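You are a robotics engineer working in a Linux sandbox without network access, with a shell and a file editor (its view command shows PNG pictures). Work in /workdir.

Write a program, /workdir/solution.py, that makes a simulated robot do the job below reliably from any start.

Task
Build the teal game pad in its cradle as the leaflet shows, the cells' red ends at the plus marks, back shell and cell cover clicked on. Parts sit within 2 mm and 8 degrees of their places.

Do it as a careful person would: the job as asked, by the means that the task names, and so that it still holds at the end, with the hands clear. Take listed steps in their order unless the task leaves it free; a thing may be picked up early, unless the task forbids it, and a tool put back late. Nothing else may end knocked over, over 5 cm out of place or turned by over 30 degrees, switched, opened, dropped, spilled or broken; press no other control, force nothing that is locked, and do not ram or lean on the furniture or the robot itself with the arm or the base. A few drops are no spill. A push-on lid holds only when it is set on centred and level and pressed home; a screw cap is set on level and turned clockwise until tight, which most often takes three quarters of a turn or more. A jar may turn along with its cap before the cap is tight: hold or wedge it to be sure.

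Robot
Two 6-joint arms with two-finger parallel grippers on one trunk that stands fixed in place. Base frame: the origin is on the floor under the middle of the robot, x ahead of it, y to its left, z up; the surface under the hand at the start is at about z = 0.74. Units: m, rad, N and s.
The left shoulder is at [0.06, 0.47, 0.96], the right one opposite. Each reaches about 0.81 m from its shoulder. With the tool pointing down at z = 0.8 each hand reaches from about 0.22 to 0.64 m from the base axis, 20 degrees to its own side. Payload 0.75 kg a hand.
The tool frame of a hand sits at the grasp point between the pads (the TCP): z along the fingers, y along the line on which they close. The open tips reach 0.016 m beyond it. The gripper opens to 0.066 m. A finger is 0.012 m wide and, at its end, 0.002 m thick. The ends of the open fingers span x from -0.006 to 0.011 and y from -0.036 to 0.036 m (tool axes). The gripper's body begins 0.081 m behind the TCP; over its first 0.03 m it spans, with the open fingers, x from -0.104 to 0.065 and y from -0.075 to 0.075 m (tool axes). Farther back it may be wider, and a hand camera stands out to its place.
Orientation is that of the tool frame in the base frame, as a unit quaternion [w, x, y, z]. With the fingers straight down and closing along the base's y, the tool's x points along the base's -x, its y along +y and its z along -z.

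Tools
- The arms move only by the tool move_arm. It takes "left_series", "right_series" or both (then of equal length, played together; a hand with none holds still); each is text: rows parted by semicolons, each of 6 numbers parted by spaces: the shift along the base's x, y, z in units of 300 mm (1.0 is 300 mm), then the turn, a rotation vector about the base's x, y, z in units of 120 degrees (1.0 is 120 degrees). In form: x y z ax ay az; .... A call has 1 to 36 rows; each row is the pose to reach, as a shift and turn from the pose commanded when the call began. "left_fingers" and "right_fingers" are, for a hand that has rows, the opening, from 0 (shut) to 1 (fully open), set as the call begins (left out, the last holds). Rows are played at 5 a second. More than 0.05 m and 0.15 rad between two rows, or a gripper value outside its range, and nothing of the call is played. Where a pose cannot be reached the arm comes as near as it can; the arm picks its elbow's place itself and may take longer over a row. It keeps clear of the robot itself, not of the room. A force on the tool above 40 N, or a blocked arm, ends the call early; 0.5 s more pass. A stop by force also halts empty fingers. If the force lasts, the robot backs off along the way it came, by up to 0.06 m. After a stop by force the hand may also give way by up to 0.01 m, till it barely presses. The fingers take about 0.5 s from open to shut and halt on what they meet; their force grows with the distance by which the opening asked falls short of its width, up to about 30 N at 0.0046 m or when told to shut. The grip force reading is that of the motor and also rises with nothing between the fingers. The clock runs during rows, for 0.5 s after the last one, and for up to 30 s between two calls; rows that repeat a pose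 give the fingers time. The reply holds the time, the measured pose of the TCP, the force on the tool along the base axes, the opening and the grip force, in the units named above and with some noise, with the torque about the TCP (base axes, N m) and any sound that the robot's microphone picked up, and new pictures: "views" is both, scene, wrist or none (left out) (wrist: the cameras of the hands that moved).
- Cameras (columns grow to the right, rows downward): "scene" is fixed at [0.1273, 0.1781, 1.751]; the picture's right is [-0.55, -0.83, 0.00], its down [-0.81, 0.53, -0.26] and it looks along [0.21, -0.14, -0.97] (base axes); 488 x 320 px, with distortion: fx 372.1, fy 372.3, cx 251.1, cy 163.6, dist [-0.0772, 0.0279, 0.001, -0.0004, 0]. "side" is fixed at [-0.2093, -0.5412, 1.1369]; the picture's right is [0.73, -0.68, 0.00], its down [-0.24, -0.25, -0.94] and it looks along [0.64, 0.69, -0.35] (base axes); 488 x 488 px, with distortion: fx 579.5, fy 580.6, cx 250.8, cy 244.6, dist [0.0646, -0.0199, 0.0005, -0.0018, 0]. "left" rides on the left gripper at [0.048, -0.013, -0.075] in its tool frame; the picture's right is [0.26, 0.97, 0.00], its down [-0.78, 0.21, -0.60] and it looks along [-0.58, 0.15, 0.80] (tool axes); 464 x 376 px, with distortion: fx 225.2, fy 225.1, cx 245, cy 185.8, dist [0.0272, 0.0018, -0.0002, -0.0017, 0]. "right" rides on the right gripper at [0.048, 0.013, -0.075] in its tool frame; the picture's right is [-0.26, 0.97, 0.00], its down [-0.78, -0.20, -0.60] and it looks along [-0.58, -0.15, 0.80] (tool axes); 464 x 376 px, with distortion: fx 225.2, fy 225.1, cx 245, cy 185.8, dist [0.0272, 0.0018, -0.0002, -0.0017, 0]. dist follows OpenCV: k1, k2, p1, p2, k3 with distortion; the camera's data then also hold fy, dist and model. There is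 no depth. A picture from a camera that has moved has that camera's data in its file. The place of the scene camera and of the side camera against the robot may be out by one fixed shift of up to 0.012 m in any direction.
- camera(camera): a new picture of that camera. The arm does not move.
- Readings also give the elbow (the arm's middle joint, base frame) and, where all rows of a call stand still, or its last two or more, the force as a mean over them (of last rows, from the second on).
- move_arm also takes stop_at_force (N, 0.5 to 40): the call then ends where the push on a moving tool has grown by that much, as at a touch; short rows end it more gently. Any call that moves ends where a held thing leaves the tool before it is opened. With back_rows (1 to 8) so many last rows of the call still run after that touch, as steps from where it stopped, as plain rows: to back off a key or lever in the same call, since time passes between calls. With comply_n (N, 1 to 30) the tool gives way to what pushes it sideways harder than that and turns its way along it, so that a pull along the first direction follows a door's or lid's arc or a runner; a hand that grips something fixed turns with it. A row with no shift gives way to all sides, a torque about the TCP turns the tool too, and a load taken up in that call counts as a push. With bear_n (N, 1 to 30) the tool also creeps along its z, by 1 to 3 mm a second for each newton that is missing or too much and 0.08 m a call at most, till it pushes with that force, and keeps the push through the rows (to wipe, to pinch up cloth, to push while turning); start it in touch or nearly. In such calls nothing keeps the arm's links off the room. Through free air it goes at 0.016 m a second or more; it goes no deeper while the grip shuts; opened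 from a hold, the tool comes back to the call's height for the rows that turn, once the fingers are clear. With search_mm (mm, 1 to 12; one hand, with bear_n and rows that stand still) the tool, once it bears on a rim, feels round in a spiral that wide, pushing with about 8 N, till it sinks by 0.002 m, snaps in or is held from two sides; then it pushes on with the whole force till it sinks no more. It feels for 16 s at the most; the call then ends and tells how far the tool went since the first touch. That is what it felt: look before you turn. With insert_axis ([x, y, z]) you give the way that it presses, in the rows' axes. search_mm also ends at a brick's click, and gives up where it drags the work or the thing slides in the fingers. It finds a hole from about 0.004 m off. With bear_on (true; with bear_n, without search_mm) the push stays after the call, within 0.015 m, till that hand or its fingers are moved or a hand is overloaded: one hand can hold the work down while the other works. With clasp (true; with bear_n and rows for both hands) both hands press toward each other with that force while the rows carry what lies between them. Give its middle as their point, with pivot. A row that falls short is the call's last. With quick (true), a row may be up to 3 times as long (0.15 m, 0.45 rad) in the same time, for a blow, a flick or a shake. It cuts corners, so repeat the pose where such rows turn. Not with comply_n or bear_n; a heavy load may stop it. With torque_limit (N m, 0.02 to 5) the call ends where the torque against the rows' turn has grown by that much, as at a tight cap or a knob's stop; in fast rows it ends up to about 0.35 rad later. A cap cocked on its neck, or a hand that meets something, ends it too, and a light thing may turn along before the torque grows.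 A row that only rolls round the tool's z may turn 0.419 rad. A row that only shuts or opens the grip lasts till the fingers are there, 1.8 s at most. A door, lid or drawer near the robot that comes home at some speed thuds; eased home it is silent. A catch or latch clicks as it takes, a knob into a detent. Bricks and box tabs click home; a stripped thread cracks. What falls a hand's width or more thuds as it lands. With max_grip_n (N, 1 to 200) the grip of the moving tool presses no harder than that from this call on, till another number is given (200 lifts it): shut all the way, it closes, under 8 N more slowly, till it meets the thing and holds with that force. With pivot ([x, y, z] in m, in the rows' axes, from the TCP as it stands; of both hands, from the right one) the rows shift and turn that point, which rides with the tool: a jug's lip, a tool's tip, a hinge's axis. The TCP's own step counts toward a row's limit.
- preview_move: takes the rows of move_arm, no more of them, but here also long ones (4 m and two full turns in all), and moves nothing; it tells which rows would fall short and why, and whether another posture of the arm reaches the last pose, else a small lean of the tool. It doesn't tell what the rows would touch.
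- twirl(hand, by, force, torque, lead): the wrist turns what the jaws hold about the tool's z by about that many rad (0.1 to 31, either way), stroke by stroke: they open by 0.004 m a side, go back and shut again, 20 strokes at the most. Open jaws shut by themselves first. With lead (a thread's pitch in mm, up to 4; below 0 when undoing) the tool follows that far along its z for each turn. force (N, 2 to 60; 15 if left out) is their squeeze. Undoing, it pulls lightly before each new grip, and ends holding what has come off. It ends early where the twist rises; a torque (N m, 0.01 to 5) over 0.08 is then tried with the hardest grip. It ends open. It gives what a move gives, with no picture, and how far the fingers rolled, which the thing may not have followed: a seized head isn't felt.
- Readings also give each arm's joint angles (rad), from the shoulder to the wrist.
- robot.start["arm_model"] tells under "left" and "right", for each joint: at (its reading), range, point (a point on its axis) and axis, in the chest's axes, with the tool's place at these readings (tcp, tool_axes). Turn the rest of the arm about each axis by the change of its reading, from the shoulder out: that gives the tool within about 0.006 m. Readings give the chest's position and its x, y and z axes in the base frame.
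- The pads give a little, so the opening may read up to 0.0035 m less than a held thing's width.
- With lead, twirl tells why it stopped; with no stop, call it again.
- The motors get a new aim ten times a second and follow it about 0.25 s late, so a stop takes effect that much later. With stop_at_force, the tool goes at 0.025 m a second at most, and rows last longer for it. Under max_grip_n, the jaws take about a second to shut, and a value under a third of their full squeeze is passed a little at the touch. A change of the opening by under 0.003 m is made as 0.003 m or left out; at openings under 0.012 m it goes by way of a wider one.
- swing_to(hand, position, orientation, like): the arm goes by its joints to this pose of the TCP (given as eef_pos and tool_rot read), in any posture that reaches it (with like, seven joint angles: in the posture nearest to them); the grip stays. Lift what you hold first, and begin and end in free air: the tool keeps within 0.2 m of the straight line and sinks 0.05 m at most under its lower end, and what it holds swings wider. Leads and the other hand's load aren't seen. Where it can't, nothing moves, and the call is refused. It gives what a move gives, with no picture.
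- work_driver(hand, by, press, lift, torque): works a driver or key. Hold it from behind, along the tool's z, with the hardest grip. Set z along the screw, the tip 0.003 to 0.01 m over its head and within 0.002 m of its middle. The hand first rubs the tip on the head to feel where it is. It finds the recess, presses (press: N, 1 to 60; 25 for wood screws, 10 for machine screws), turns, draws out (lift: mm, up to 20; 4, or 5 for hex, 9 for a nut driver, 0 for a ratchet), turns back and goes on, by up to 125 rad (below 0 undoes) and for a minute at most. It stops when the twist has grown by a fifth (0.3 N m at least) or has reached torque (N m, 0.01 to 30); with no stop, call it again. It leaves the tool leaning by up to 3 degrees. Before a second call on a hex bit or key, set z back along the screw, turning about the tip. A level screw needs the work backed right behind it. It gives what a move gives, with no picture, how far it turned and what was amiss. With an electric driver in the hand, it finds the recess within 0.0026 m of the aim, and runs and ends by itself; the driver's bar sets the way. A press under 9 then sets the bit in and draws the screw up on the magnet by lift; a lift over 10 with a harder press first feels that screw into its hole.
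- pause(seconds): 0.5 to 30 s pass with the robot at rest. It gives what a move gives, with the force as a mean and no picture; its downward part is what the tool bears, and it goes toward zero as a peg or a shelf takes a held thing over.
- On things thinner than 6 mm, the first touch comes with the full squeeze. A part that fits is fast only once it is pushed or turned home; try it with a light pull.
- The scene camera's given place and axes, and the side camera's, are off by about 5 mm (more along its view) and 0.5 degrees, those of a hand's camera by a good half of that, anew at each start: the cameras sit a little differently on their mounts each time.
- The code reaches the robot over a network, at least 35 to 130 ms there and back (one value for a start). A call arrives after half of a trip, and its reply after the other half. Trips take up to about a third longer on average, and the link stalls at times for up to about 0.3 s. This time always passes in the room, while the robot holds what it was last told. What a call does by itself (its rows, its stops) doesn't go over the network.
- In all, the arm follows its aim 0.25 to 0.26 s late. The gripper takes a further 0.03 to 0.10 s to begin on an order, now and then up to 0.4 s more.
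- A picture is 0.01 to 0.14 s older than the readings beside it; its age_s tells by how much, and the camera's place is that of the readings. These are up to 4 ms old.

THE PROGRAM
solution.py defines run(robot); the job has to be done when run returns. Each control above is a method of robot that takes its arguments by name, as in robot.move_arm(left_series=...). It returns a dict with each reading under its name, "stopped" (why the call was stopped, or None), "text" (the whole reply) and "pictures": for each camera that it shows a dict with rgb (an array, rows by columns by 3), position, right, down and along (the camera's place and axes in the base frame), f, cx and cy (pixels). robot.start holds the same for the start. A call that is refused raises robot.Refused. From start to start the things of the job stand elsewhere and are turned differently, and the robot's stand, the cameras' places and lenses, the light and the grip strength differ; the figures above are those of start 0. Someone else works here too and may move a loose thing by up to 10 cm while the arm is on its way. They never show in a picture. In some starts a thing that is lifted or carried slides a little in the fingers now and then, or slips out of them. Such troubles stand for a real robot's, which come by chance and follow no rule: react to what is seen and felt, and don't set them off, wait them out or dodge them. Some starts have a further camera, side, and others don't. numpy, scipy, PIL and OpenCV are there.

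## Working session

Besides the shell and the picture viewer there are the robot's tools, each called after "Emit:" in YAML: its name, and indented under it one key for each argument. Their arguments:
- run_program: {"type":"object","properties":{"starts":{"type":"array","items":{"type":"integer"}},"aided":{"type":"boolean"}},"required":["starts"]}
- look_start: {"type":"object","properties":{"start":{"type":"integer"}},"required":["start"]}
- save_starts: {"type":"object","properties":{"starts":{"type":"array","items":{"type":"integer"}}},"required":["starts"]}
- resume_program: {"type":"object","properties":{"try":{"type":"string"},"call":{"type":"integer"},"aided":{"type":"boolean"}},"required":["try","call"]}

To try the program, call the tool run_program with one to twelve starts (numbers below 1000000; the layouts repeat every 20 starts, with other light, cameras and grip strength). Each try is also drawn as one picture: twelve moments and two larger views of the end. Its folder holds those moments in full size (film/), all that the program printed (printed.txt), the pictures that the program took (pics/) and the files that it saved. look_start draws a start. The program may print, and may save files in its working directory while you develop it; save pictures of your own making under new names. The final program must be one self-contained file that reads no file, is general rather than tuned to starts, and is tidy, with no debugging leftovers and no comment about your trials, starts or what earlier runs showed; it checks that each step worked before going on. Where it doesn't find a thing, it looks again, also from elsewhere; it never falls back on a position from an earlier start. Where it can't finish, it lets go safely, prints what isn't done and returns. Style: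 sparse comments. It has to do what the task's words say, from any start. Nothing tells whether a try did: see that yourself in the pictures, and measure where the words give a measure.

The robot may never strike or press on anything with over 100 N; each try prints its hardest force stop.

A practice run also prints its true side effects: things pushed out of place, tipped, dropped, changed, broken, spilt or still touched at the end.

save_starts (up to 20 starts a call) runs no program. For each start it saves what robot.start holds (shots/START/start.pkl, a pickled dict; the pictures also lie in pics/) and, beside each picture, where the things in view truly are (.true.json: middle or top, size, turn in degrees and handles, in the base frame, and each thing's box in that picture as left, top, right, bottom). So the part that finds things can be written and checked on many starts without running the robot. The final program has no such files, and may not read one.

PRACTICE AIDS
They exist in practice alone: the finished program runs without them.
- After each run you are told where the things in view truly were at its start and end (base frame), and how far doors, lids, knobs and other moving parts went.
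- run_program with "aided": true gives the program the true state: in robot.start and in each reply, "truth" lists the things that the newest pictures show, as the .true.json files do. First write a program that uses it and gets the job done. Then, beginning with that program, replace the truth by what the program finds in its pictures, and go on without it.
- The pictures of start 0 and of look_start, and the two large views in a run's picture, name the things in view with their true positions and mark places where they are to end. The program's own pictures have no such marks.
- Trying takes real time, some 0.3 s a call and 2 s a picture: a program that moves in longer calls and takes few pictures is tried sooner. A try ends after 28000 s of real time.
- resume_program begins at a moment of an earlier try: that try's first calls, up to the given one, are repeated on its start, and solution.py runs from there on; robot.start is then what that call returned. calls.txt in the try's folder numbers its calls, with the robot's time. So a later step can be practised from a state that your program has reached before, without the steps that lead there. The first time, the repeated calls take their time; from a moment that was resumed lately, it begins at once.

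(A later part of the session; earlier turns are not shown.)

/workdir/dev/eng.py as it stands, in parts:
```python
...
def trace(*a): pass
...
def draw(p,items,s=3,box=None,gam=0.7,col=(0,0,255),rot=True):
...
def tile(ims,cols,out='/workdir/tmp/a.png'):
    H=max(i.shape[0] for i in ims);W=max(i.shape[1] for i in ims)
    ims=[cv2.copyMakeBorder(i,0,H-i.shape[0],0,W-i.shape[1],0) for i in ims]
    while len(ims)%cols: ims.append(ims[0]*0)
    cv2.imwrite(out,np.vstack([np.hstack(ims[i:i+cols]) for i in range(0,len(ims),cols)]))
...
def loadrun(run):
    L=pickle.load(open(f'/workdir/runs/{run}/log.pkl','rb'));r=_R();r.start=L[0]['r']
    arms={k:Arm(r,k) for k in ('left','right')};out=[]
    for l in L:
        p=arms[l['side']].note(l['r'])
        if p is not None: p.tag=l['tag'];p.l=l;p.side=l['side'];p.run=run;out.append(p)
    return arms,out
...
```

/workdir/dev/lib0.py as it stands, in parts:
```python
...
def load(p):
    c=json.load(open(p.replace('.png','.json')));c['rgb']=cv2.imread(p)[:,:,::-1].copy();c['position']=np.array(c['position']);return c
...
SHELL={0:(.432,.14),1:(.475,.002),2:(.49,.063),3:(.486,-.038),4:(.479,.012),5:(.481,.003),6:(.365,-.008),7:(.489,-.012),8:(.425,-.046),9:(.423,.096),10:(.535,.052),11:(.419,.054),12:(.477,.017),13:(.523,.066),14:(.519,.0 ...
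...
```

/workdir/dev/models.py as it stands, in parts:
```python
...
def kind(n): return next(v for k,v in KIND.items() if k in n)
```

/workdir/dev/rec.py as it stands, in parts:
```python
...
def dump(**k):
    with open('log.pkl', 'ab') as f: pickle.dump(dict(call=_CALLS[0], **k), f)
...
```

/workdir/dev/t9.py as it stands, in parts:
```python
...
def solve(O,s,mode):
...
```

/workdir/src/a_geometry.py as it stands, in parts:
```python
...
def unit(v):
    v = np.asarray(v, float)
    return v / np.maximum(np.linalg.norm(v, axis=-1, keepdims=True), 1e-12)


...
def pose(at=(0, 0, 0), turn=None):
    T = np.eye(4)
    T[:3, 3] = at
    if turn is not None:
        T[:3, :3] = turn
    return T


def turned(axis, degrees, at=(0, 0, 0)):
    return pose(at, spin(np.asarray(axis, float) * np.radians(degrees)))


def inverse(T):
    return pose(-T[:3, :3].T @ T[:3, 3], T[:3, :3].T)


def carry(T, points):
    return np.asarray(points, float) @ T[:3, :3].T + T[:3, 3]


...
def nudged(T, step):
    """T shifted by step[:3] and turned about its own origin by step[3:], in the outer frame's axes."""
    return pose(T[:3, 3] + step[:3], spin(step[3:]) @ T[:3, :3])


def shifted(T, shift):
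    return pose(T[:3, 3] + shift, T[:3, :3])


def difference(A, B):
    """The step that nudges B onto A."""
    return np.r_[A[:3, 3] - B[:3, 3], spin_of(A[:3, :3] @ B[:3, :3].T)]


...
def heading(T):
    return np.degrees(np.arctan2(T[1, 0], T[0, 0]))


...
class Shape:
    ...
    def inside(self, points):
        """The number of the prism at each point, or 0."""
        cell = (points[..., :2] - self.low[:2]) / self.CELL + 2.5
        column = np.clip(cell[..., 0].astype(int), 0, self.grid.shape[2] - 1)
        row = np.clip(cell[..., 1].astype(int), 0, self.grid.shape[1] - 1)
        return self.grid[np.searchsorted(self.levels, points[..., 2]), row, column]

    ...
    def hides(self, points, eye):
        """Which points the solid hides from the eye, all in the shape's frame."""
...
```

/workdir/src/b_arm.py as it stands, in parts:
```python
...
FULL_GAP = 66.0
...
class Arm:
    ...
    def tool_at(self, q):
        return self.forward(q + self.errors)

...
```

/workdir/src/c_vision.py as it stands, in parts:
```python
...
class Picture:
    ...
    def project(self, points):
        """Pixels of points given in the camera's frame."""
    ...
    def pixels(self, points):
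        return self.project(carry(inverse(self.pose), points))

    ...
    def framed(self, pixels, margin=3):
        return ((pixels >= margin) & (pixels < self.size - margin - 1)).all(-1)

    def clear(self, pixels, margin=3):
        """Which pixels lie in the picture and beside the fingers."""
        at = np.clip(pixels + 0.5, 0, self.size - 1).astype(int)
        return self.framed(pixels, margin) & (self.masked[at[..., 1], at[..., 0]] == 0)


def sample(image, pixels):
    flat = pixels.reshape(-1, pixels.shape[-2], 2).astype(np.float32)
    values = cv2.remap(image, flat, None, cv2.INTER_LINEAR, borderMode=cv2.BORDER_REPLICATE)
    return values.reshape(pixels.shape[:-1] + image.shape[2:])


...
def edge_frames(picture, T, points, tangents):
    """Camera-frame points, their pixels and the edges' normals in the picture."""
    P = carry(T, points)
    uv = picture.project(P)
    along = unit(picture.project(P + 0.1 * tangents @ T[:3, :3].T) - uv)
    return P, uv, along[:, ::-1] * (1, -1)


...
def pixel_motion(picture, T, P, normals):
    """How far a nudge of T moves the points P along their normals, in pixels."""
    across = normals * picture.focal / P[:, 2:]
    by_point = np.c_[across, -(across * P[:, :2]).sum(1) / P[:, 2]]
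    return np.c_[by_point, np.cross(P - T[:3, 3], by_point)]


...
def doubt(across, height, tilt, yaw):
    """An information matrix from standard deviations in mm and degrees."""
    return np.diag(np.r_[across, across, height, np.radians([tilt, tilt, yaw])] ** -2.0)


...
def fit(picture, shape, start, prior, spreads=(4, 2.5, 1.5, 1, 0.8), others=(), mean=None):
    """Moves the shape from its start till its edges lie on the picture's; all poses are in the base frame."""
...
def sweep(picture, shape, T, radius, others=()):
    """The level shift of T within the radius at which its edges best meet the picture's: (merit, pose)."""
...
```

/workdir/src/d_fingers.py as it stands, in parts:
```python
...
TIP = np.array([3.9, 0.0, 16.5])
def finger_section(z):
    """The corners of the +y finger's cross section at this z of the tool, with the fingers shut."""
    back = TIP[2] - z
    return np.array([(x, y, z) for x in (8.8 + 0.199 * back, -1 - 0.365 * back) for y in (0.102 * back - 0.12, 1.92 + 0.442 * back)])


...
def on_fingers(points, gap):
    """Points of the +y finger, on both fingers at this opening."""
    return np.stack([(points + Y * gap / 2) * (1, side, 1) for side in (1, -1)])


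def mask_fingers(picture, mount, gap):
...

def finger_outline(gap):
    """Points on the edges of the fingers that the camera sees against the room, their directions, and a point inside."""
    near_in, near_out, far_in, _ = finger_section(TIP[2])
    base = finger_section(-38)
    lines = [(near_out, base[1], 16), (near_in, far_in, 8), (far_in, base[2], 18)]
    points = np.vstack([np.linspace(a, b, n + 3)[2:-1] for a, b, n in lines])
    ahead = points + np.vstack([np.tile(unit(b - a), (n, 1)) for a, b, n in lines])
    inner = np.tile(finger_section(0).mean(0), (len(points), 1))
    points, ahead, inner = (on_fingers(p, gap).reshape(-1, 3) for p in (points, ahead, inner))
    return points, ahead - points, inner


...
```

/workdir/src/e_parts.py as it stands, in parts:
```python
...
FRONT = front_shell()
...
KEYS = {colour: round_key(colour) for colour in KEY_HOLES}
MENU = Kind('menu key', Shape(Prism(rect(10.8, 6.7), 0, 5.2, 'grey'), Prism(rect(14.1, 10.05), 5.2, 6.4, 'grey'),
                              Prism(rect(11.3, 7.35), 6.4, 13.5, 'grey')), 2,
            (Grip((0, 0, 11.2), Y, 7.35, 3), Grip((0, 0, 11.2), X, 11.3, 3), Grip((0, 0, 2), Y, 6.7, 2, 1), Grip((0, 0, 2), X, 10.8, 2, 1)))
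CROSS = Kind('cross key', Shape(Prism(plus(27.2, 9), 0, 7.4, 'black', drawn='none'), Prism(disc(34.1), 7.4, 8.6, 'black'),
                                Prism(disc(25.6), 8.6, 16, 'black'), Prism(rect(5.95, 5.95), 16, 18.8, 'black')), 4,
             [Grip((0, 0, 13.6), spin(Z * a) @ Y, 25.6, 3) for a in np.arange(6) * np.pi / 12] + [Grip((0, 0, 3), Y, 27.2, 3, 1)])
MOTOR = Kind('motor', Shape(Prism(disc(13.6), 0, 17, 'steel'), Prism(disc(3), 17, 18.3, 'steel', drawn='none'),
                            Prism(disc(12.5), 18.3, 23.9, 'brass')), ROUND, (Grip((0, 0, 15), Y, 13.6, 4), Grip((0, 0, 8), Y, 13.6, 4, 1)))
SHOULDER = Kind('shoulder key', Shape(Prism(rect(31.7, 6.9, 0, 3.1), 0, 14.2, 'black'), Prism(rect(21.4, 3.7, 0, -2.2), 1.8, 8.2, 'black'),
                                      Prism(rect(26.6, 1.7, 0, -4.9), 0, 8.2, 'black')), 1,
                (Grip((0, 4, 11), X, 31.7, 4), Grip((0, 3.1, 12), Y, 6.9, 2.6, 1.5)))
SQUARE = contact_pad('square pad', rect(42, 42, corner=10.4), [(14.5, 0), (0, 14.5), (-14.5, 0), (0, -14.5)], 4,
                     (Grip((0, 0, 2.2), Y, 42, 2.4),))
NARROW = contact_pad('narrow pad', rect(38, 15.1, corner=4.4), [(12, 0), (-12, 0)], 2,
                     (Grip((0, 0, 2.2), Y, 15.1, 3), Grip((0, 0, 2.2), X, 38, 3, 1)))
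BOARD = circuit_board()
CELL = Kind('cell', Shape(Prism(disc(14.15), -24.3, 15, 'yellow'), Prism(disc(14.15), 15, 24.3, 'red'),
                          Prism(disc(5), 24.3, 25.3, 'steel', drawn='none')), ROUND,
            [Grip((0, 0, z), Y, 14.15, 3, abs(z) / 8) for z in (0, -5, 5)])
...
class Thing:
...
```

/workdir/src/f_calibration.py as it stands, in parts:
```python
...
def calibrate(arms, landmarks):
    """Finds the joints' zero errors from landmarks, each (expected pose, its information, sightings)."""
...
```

```bash
cd /workdir && python3 - <<'E'
s=open('src/d_fingers.py').read()
i=s.index('def finger_outline')
s=s[:i]+'''def finger_outline():
    """Points on the edges of the open fingers that the camera sees against the room, their directions, and points inside."""
    near_in, near_out, far_in, _ = finger_section(TIP[2])
    base = finger_section(-38)
    lines = [(near_out, base[1], 16), (near_in, far_in, 8), (far_in, base[2], 18)]
    points = np.vstack([np.linspace(a, b, n + 3)[2:-1] for a, b, n in lines])
    ahead = points + np.vstack([np.tile(unit(b - a), (n, 1)) for a, b, n in lines])
    inner = np.tile(finger_section(0).mean(0), (len(points), 1))
    points, ahead, inner = (on_fingers(p, FULL_GAP).reshape(-1, 3) for p in (points, ahead, inner))
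    return points, ahead - points, inner


def measure_mount(pictures, nominal):
    """The camera's pose on the hand, from the outline that the open fingers keep through all the pictures."""
    points, tangents, inner = finger_outline()
    camera = pictures[0]
    image = np.percentile([p.smooth.mean(2) for p in pictures], 65, axis=0).astype(np.float32)
    T = mean = inverse(nominal)
    prior = doubt(3, 3, 0.35, 0.35) * 0.1
    for spread in (14, 9, 6, 4, 2.5, 1.5, 1.5, 1.5):
        P, uv, normals = edge_frames(camera, T, points, tangents)
        normals *= np.sign(((uv - camera.project(carry(T, inner))) * normals).sum(1))[:, None]
        t = np.arange(-2.5 * spread - 2, 2.5 * spread + 2.1, 0.5)
        profile = sample(image, uv[:, None] + normals[:, None] * t[:, None])
        rise = profile[:, 2:] - profile[:, :-2]
        worth = rise * np.exp(-0.5 * (t[1:-1] / spread / 1.5) ** 2) / (profile[:, :-2] + 20) ** (spread > 2)
        best = np.clip(worth.argmax(1), 1, len(t) - 4)
        a, b, c = (rise[np.arange(len(uv)), best + k] for k in (-1, 0, 1))
        offset = t[best + 1] + np.clip(0.25 * (a - c) / np.minimum(a - 2 * b + c, -1e-6), -0.5, 0.5)
        J, step = pixel_motion(camera, T, P, normals), np.zeros(6)
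        for _ in range(4):
            w = (b > 2) * camera.framed(uv) / (1 + ((offset - J @ step) / (0.5 * spread)) ** 2)
            step = np.linalg.solve(J.T @ (J * w[:, None]) + prior, J.T @ (w * offset) + prior @ difference(mean, T))
        T = nudged(T, step)
    trace('mount', w.mean(), difference(inverse(T), nominal) * [1, 1, 1, 57, 57, 57])  # dev
    return inverse(T)
'''
open('src/d_fingers.py','w').write(s)
E
cat > dev/cal9.py <<'E'
exec(open('/workdir/dev/logs.py').read())
sys.path.insert(0,'/workdir/dev')
from lib0 import SHELL
def truth_things(truth):
    out=[]
    for t in truth:
        n=t['name'];c=np.array(t['centre'])*1000
        k=next((KEYS[c_] for c_ in KEYS if c_ in n and 'round' in n),None) or next((v for w,v in dict(menu=MENU,cross=CROSS,motor=MOTOR,shoulder=SHOULDER,square=SQUARE,narrow=NARROW,cell=CELL,board=BOARD).items() if w in n),None)
        if k is None: continue
        T=turned(Z,t['yaw'],c)@turned(Y,90) if k is CELL else turned(Z,t['yaw'],c)@pose(-k.shape.middle)
        out.append(Thing(k,T))
    return out
def truth_of(s): return json.load(open(f'/workdir/shots/{s%20}/pics/000_scene.true.json'))['things']
RUNS9=(20,21,22,23,24,25,26,28,29,31)
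def calibrated(s):
    arms,V=loadrun(f'009_start{s}');f=f'/workdir/tmp/cal9_{s}.pkl'
    import os
    if os.path.exists(f):
        S,c=pickle.load(open(f,'rb'))
        for k,a in arms.items(): a.mount,a.errors=c[k]
    else:
        OUT=pickle.load(open('/workdir/tmp/cal.pkl','rb'));ss=[]
        for k,a in arms.items(): a.mount=measure_mount([p for p in V if p.side==k and p.tag=='survey'],a.nominal_mount)
        for p in V: mask_fingers(p,p.arm.mount,p.gap);p.pose=p.arm.tool_at(p.q)@p.arm.mount
        for o in OUT[s]:
            p=V[o['j']]
            if o['sc']>.5: ss.append(fit(p,FRONT.shape,p.pose@o['T'],doubt(30,30,10,10),(1.5,1,.8)))
        S,=calibrate(list(arms.values()),[(turned(Z,-90,np.r_[np.array(SHELL[s%20])*1000,754.6]),doubt(30,.5,.1,2),ss)])
        pickle.dump((S,{k:(a.mount,a.errors) for k,a in arms.items()}),open(f,'wb'))
    for p in V: mask_fingers(p,p.arm.mount,p.gap);p.pose=p.arm.tool_at(p.q)@p.arm.mount
    return arms,V,S
def ortho(V,box=(130,780,-520,520),z=742,s=1):
    xs,ys=np.arange(box[1],box[0],-1/s),np.arange(box[3],box[2],-1/s);G=np.stack([*np.meshgrid(xs,ys,indexing='ij'),np.full((len(xs),len(ys)),z)],-1)
    acc=np.zeros(G.shape);W=np.zeros(G.shape[:2])
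    for p in V:
        uv=p.pixels(G);d=G-p.pose[:3,3];n=np.linalg.norm(d,axis=2);w=p.clear(uv)*(carry(inverse(p.pose),G)[...,2]>30)*(-d[...,2]/n**3*1e5)**4
        acc+=w[...,None]*sample(p.smooth,uv);W+=w
    return (acc/np.maximum(W,1e-12)[...,None])[...,::-1].astype(np.uint8)
if __name__=='__main__':
    ims=[]
    for s in RUNS9:
        arms,V,S=calibrated(s);print(s,S[:3,3],round(heading(S),1))
        if s in(20,23,26,28): ims.append(ortho(V,s=.9))
    tile(ims,2)
E
python3 dev/cal9.py
```

```text
20 [427.23 142.37 754.42] -90.5
21 [475.05  -7.29 754.53] -90.3
22 [473.64  45.97 754.6 ] -89.8
23 [479.75 -47.77 754.52] -89.2
24 [475.87 -11.33 754.52] -90.9
25 [474.46  -6.16 754.47] -90.1
26 [377.62  -1.79 754.54] -89.5
28 [432.33 -59.86 754.53] -90.5
29 [429.65  96.93 754.45] -89.4
31 [430.63  38.72 754.45] -91.0
```

View /workdir/tmp/a.png

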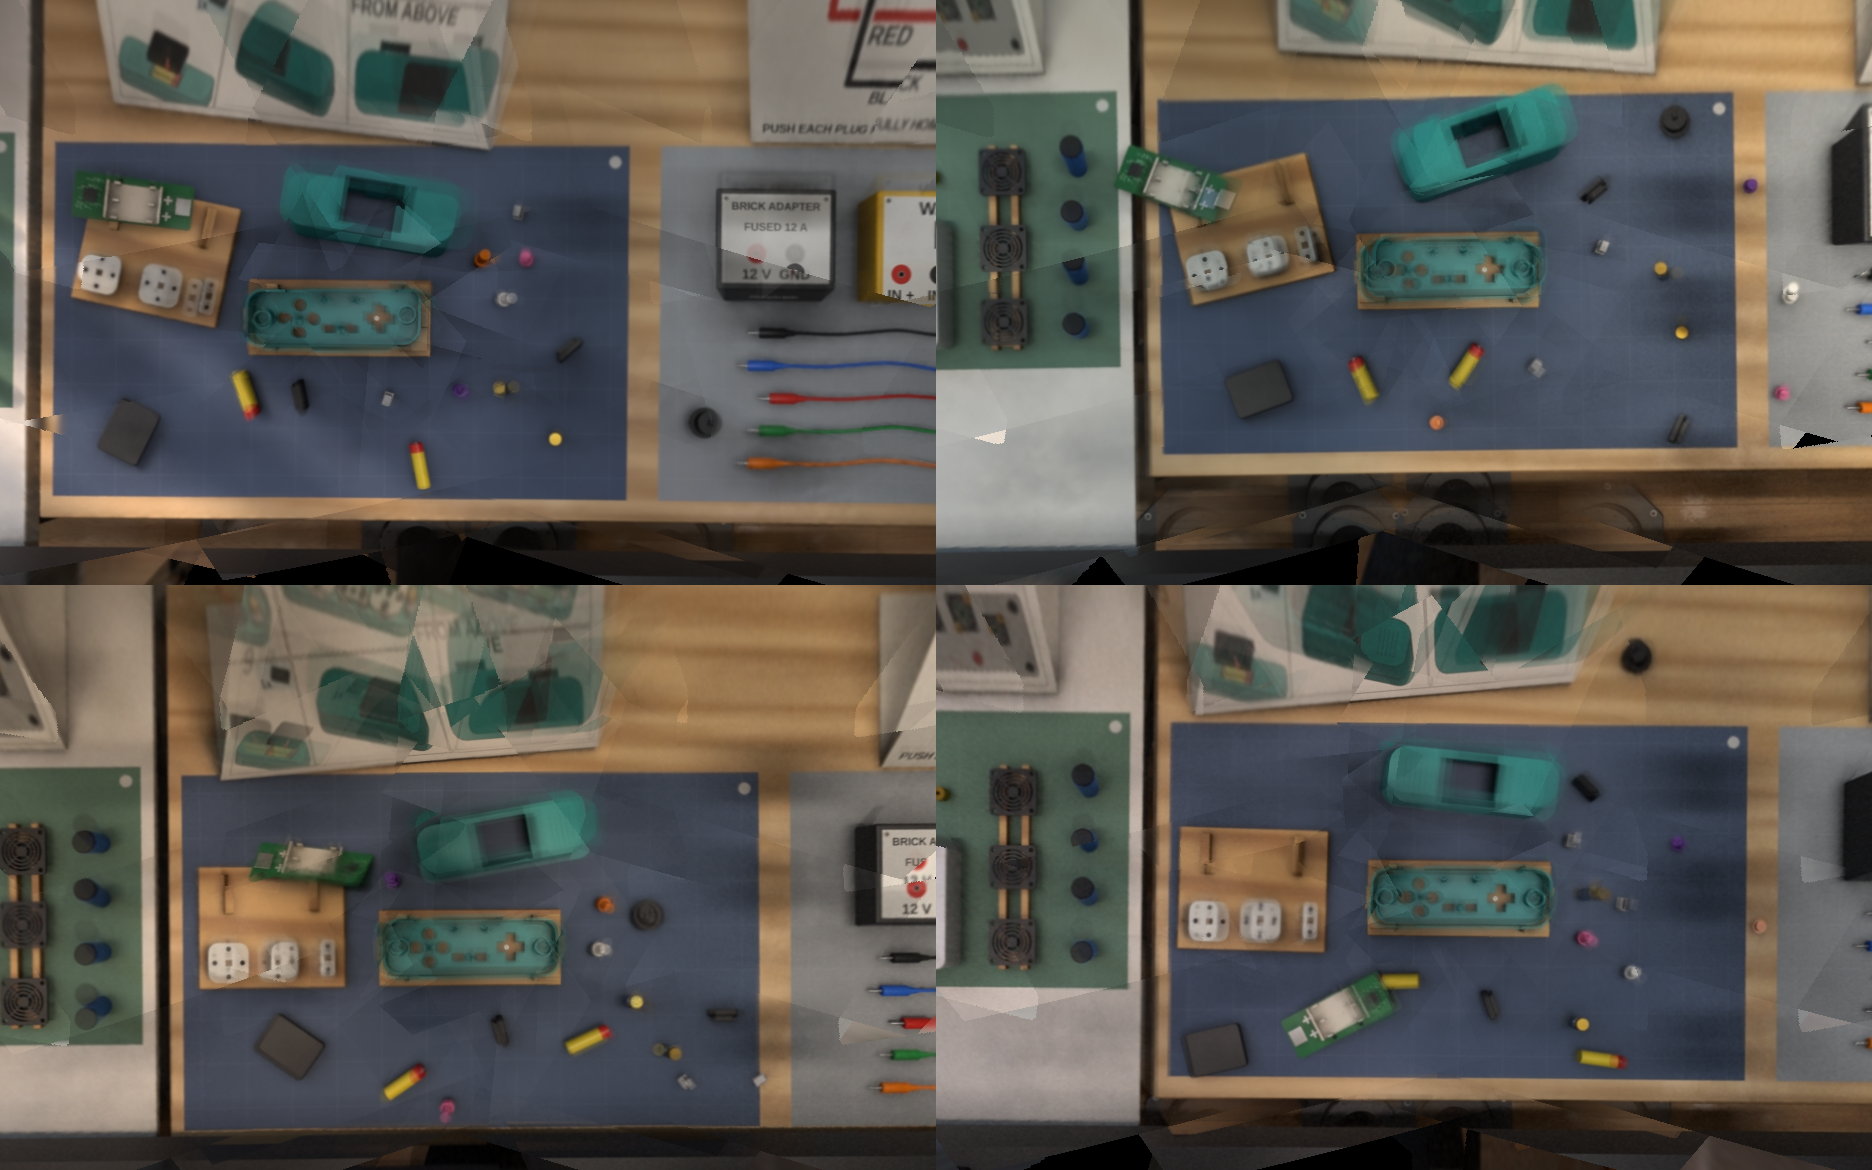

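```bash
cd /workdir && cat > dev/t31.py <<'E'
exec(open('/workdir/dev/cal9.py').read().split("if __name__")[0])
D={};W=[]
for s in RUNS9:
    arms,V,S=calibrated(s);th=truth_things(truth_of(s));off=S[:3,3]*(1,1,0)-np.r_[np.array(SHELL[s%20])*1000,0]
    ref={}
    for k in arms:
        px=[]
        for p in V:
            if p.side==k:
                G=carry(S,np.c_[np.random.uniform(-200,200,400),np.random.uniform(-170,-55,400),np.full(400,-14)]);uv=p.pixels(G);uv=uv[p.clear(uv)]
                if len(uv)>50: px.append(np.median(sample(p.smooth,uv),0))
        px=np.array(px);ref[k]=np.median(px,0);W.append(np.r_[s,ref[k],px.std(0)/px.mean(0)])
    for t in th+[Thing(FRONT,shifted(S,-off))]:
        T0=shifted(t.pose,off);sh=t.kind.shape
        for p in V:
            if p.tag=='finger' or not p.clear(p.pixels(carry(T0,sh.middle)),15) or np.linalg.norm(p.pose[:3,3]-T0[:3,3])>330: continue
            g=fit(p,sh,sweep(p,sh,T0,10)[1],doubt(3,1,6 if t.kind is BOARD else .3,3))
            if g.support<.45: continue
            P,N,num=sh.skin;eye=inverse(g.pose)[:3]@p.pose[:,3];k=np.flatnonzero((unit(eye-P)*N).sum(1)>.3)[::max(1,len(P)//1500)];k=k[~sh.hides(P[k]+.6*N[k],eye)]
            uv=p.pixels(carry(g.pose,P[k]));ok=p.clear(uv);k=k[ok]
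            if len(k)<10: continue
            c=sample(p.smooth,uv[ok]);names=np.array([q.colour for q in sh.prisms])[num[k]-1]
            for n in set(names):
                if (names==n).sum()>15: D.setdefault(n+('' if t.kind not in(SQUARE,NARROW,BOARD) or n in('pad','green','holder') else '_'+t.kind.name[:3]),[]).append(np.r_[np.median(c[names==n],0),ref[p.side],s])
pickle.dump(D,open('/workdir/tmp/colours.pkl','wb'))
print(np.array(W))
E
python3 dev/t31.py | sed 's/  */ /g'; cat > dev/t32.py <<'E'
import pickle,numpy as np,cv2
D=pickle.load(open('/workdir/tmp/colours.pkl','rb'));np.set_printoptions(precision=2,suppress=True)
for n,v in D.items():
    v=np.array(v);out=[]
    for c in (v[:,:3],v[:,:3]/v[:,3:6]*(62,70,92)):
        h=cv2.cvtColor((c/255).astype(np.float32)[None],cv2.COLOR_RGB2HSV)[0]
        if n in('red','pink','orange'): h[:,0]=(h[:,0]+90)%360-90
        out+=[np.percentile(h[:,k],(3,50,97)).round(0 if k==0 else 2) for k in range(3)]
    print(n,len(v),*out[:3],'|',*out[3:])
E
python3 dev/t32.py | sed 's/  */ /g'
```

```text
[[ 20. 66.37 73.07 88.98 0.11 0.11 0.12]
 [ 20. 60.54 69.06 87.78 0.06 0.06 0.06]
 [ 21. 63.02 71.66 85.27 0.14 0.14 0.15]
 [ 21. 68.84 80.3 99.8 0.1 0.1 0.11]
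 [ 22. 67.55 77.97 90.73 0.12 0.12 0.11]
 [ 22. 63.75 72.14 83.51 0.06 0.06 0.06]
 [ 23. 60.68 72.28 88.51 0.11 0.1 0.1 ]
 [ 23. 75.94 84.54 98.69 0.05 0.05 0.06]
 [ 24. 59.18 67.59 83.35 0.13 0.13 0.13]
 [ 24. 74.27 88.5 112.48 0.06 0.06 0.06]
 [ 25. 68.26 78. 90.71 0.07 0.07 0.07]
 [ 25. 75.45 84.93 102.3 0.06 0.05 0.06]
 [ 26. 74.92 78.97 90.69 0.08 0.09 0.09]
 [ 26. 67.04 73.33 87.3 0.1 0.1 0.1 ]
 [ 28. 73.39 80.3 96.67 0.11 0.11 0.12]
 [ 28. 58.39 67.31 81.36 0.06 0.05 0.07]
 [ 29. 69.77 76.34 94.73 0.07 0.07 0.07]
 [ 29. 70.38 79.05 96.57 0.09 0.09 0.1 ]
 [ 31. 69.83 82.36 96.52 0.09 0.08 0.08]
 [ 31. 65.91 73.66 85.34 0.07 0.07 0.07]]
orange 31 [19. 28. 32.] [0.38 0.84 0.91] [0.44 0.65 0.81] | [13. 27. 31.] [0.35 0.82 0.89] [0.42 0.61 0.72]
purple 36 [263. 269. 285.] [0.2 0.51 0.58] [0.29 0.46 0.68] | [261. 265. 269.] [0.29 0.56 0.6 ] [0.29 0.45 0.66]
white 37 [ 5. 29. 224.] [0.01 0.07 0.17] [0.48 0.73 0.9 ] | [239. 272. 338.] [0.03 0.04 0.08] [0.47 0.65 0.82]
pink 32 [-29. -23. -13.] [0.33 0.47 0.55] [0.43 0.66 0.84] | [-37. -32. -29.] [0.34 0.47 0.52] [0.39 0.62 0.8 ]
black 98 [ 10. 224. 336.] [0.02 0.07 0.36] [0.07 0.16 0.28] | [214. 242. 270.] [0.06 0.12 0.39] [0.07 0.15 0.25]
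grey 51 [ 19. 232. 327.] [0.01 0.05 0.18] [0.27 0.42 0.6 ] | [228. 240. 258.] [0.06 0.11 0.23] [0.28 0.42 0.58]
steel 81 [ 41. 220. 334.] [0.13 0.31 0.46] [0.14 0.22 0.42] | [ 42. 224. 315.] [0.17 0.36 0.47] [0.13 0.22 0.36]
brass 64 [37. 41. 50.] [0.49 0.73 0.8 ] [0.3 0.38 0.9 ] | [38. 41. 46.] [0.44 0.7 0.77] [0.25 0.35 0.81]
black_squ 40 [ 18. 31. 115.] [0.04 0.08 0.23] [0.29 0.39 0.62] | [ 66. 277. 353.] [0.02 0.04 0.07] [0.27 0.35 0.52]
pad 86 [21. 32. 91.] [0.04 0.09 0.42] [0.43 0.68 0.82] | [ 28. 276. 341.] [0.02 0.04 0.38] [0.4 0.62 0.74]
black_nar 46 [ 14. 33. 104.] [0.04 0.08 0.43] [0.27 0.39 0.6 ] | [ 10. 267. 358.] [0.02 0.04 0.41] [0.24 0.35 0.5 ]
green 14 [ 85. 129. 154.] [0.15 0.28 0.46] [0.22 0.31 0.42] | [ 92. 151. 174.] [0.12 0.27 0.45] [0.2 0.3 0.4]
holder 20 [30. 38. 55.] [0.11 0.14 0.26] [0.45 0.63 0.75] | [ 1. 25. 359.] [0.03 0.06 0.1 ] [0.38 0.57 0.69]
yellow 59 [38. 47. 52.] [0.51 0.72 0.8 ] [0.34 0.59 0.77] | [36. 48. 50.] [0.5 0.7 0.77] [0.31 0.55 0.69]
red 57 [ -3. 4. 229.] [0.23 0.67 0.81] [0.19 0.4 0.65] | [ -8. 3. 233.] [0.26 0.65 0.78] [0.19 0.38 0.6 ]
teal 146 [163. 175. 181.] [0.34 0.45 0.59] [0.3 0.4 0.5] | [183. 186. 190.] [0.37 0.47 0.6 ] [0.29 0.39 0.49]
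```

```bash
cd /workdir && cat > dev/t33.py <<'E'
exec(open('/workdir/dev/cal9.py').read().split("if __name__")[0])
ims=[]
for s in (21,28,29):
    arms,V,S=calibrated(s);th=truth_things(truth_of(s));c=[t for t in th if t.kind is SQUARE][1].middle+(30,0,-10)
    def q(p):
        G=c+np.random.uniform(-70,70,(100,3))*(1,1,0);return p.clear(p.pixels(G)).mean()**2/np.linalg.norm(p.pose[:3,3]-c)
    for p in sorted(V,key=q)[-2:]:
        u=p.pixels(c);ims.append(draw(p,[],2.5,np.r_[u-(115,90),u+(115,90)],gam=.9))
tile(ims,3)
E
python3 dev/t33.py
```

```text
(no output)
```

```bash
cd /workdir; ls -la src dev; wc -l src/*.py dev/*.py; cat build.sh
```

```text
dev:
total 244
drwxr-xr-x 2 agent agent 4096 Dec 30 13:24 .
drwxr-xr-x 9 agent agent 4096 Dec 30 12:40 ..
-rw-r--r-- 1 agent agent 2450 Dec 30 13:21 cal9.py
-rw-r--r-- 1 agent agent  334 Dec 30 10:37 data.py
-rw-r--r-- 1 agent agent 2057 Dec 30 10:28 e1.py
-rw-r--r-- 1 agent agent  973 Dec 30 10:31 e2.py
-rw-r--r-- 1 agent agent 1221 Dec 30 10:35 e3.py
-rw-r--r-- 1 agent agent 3936 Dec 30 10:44 e4.py
-rw-r--r-- 1 agent agent 2800 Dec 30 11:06 e5.py
-rw-r--r-- 1 agent agent 5586 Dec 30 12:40 eng.py
-rw-r--r-- 1 agent agent 3157 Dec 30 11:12 fingerfit.py
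-rw-r--r-- 1 agent agent 1718 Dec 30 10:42 kin.py
-rw-r--r-- 1 agent agent 4615 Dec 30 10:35 lib0.py
-rw-r--r-- 1 agent agent 1304 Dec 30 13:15 logs.py
-rw-r--r-- 1 agent agent 3828 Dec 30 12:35 models.py
-rw-r--r-- 1 agent agent 1276 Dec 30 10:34 ortho.py
-rw-r--r-- 1 agent agent 1065 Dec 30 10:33 plot.py
-rw-r--r-- 1 agent agent 1655 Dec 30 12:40 rec.py
-rw-r--r-- 1 agent agent 3055 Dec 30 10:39 shellfit.py
-rw-r--r-- 1 agent agent 1288 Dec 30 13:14 show.py
-rw-r--r-- 1 agent agent  662 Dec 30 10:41 t1.py
-rw-r--r-- 1 agent agent  276 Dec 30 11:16 t10.py
-rw-r--r-- 1 agent agent  608 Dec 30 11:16 t11.py
-rw-r--r-- 1 agent agent 1929 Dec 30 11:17 t12.py
-rw-r--r-- 1 agent agent 2919 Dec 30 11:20 t13.py
-rw-r--r-- 1 agent agent  173 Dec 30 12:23 t14.py
-rw-r--r-- 1 agent agent 1140 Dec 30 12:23 t15.py
-rw-r--r-- 1 agent agent  396 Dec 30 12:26 t16.py
-rw-r--r-- 1 agent agent 2021 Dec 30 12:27 t17.py
-rw-r--r-- 1 agent agent 1204 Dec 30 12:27 t18.py
-rw-r--r-- 1 agent agent  629 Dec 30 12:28 t19.py
-rw-r--r-- 1 agent agent  963 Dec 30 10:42 t2.py
-rw-r--r-- 1 agent agent 1634 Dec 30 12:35 t20.py
-rw-r--r-- 1 agent agent  854 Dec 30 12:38 t21.py
-rw-r--r-- 1 agent agent  449 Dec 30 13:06 t22.py
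-rw-r--r-- 1 agent agent  310 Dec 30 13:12 t23.py
-rw-r--r-- 1 agent agent  499 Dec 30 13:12 t24.py
-rw-r--r-- 1 agent agent 1093 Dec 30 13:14 t25.py
-rw-r--r-- 1 agent agent  926 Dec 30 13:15 t26.py
-rw-r--r-- 1 agent agent  310 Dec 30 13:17 t27.py
-rw-r--r-- 1 agent agent 1114 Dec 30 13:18 t28.py
-rw-r--r-- 1 agent agent  504 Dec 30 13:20 t29.py
-rw-r--r-- 1 agent agent  384 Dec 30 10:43 t3.py
-rw-r--r-- 1 agent agent  701 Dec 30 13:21 t30.py
-rw-r--r-- 1 agent agent 1666 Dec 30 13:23 t31.py
-rw-r--r-- 1 agent agent  504 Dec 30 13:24 t32.py
-rw-r--r-- 1 agent agent  478 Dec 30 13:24 t33.py
-rw-r--r-- 1 agent agent  532 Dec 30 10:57 t4.py
-rw-r--r-- 1 agent agent 1024 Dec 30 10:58 t5.py
-rw-r--r-- 1 agent agent 2124 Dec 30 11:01 t6.py
-rw-r--r-- 1 agent agent  807 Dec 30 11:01 t7.py
-rw-r--r-- 1 agent agent 1400 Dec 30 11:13 t8.py
-rw-r--r-- 1 agent agent 2148 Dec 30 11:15 t9.py
-rw-r--r-- 1 agent agent  689 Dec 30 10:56 v8.py
-rw-r--r-- 1 agent agent 8828 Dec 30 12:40 x1.py
-rw-r--r-- 1 agent agent 2127 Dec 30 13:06 x2.py
-rw-r--r-- 1 agent agent  928 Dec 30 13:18 x3.py

src:
total 72
drwxr-xr-x 2 agent agent 4096 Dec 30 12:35 .
drwxr-xr-x 9 agent agent 4096 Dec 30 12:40 ..
-rw-r--r-- 1 agent agent 8436 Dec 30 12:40 a_geometry.py
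-rw-r--r-- 1 agent agent 9568 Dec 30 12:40 b_arm.py
-rw-r--r-- 1 agent agent 9591 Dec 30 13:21 c_vision.py
-rw-r--r-- 1 agent agent 4424 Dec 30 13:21 d_fingers.py
-rw-r--r-- 1 agent agent 7684 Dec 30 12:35 e_parts.py
-rw-r--r-- 1 agent agent 2417 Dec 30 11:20 f_calibration.py
-rw-r--r-- 1 agent agent 4442 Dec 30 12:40 g_planning.py
   213 src/a_geometry.py
   204 src/b_arm.py
   194 src/c_vision.py
    87 src/d_fingers.py
   142 src/e_parts.py
    46 src/f_calibration.py
    99 src/g_planning.py
    44 dev/cal9.py
     8 dev/data.py
    30 dev/e1.py
    19 dev/e2.py
    27 dev/e3.py
    60 dev/e4.py
    49 dev/e5.py
   104 dev/eng.py
    51 dev/fingerfit.py
    34 dev/kin.py
    89 dev/lib0.py
    23 dev/logs.py
    43 dev/models.py
    23 dev/ortho.py
    21 dev/plot.py
    31 dev/rec.py
    47 dev/shellfit.py
    19 dev/show.py
    16 dev/t1.py
     5 dev/t10.py
     9 dev/t11.py
    32 dev/t12.py
    46 dev/t13.py
     3 dev/t14.py
    24 dev/t15.py
     7 dev/t16.py
    29 dev/t17.py
    18 dev/t18.py
    11 dev/t19.py
    15 dev/t2.py
    27 dev/t20.py
    15 dev/t21.py
     9 dev/t22.py
     7 dev/t23.py
     9 dev/t24.py
    15 dev/t25.py
    14 dev/t26.py
     6 dev/t27.py
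    16 dev/t28.py
    10 dev/t29.py
     6 dev/t3.py
    12 dev/t30.py
    26 dev/t31.py
     9 dev/t32.py
     9 dev/t33.py
     8 dev/t4.py
    17 dev/t5.py
    36 dev/t6.py
    14 dev/t7.py
    18 dev/t8.py
    33 dev/t9.py
    13 dev/v8.py
   132 dev/x1.py
    36 dev/x2.py
    16 dev/x3.py
  2435 total
#!/bin/bash
cd /workdir; cat src/*.py dev/rec.py "$@" > solution.py; python -c "import ast;ast.parse(open('solution.py').read())"
```

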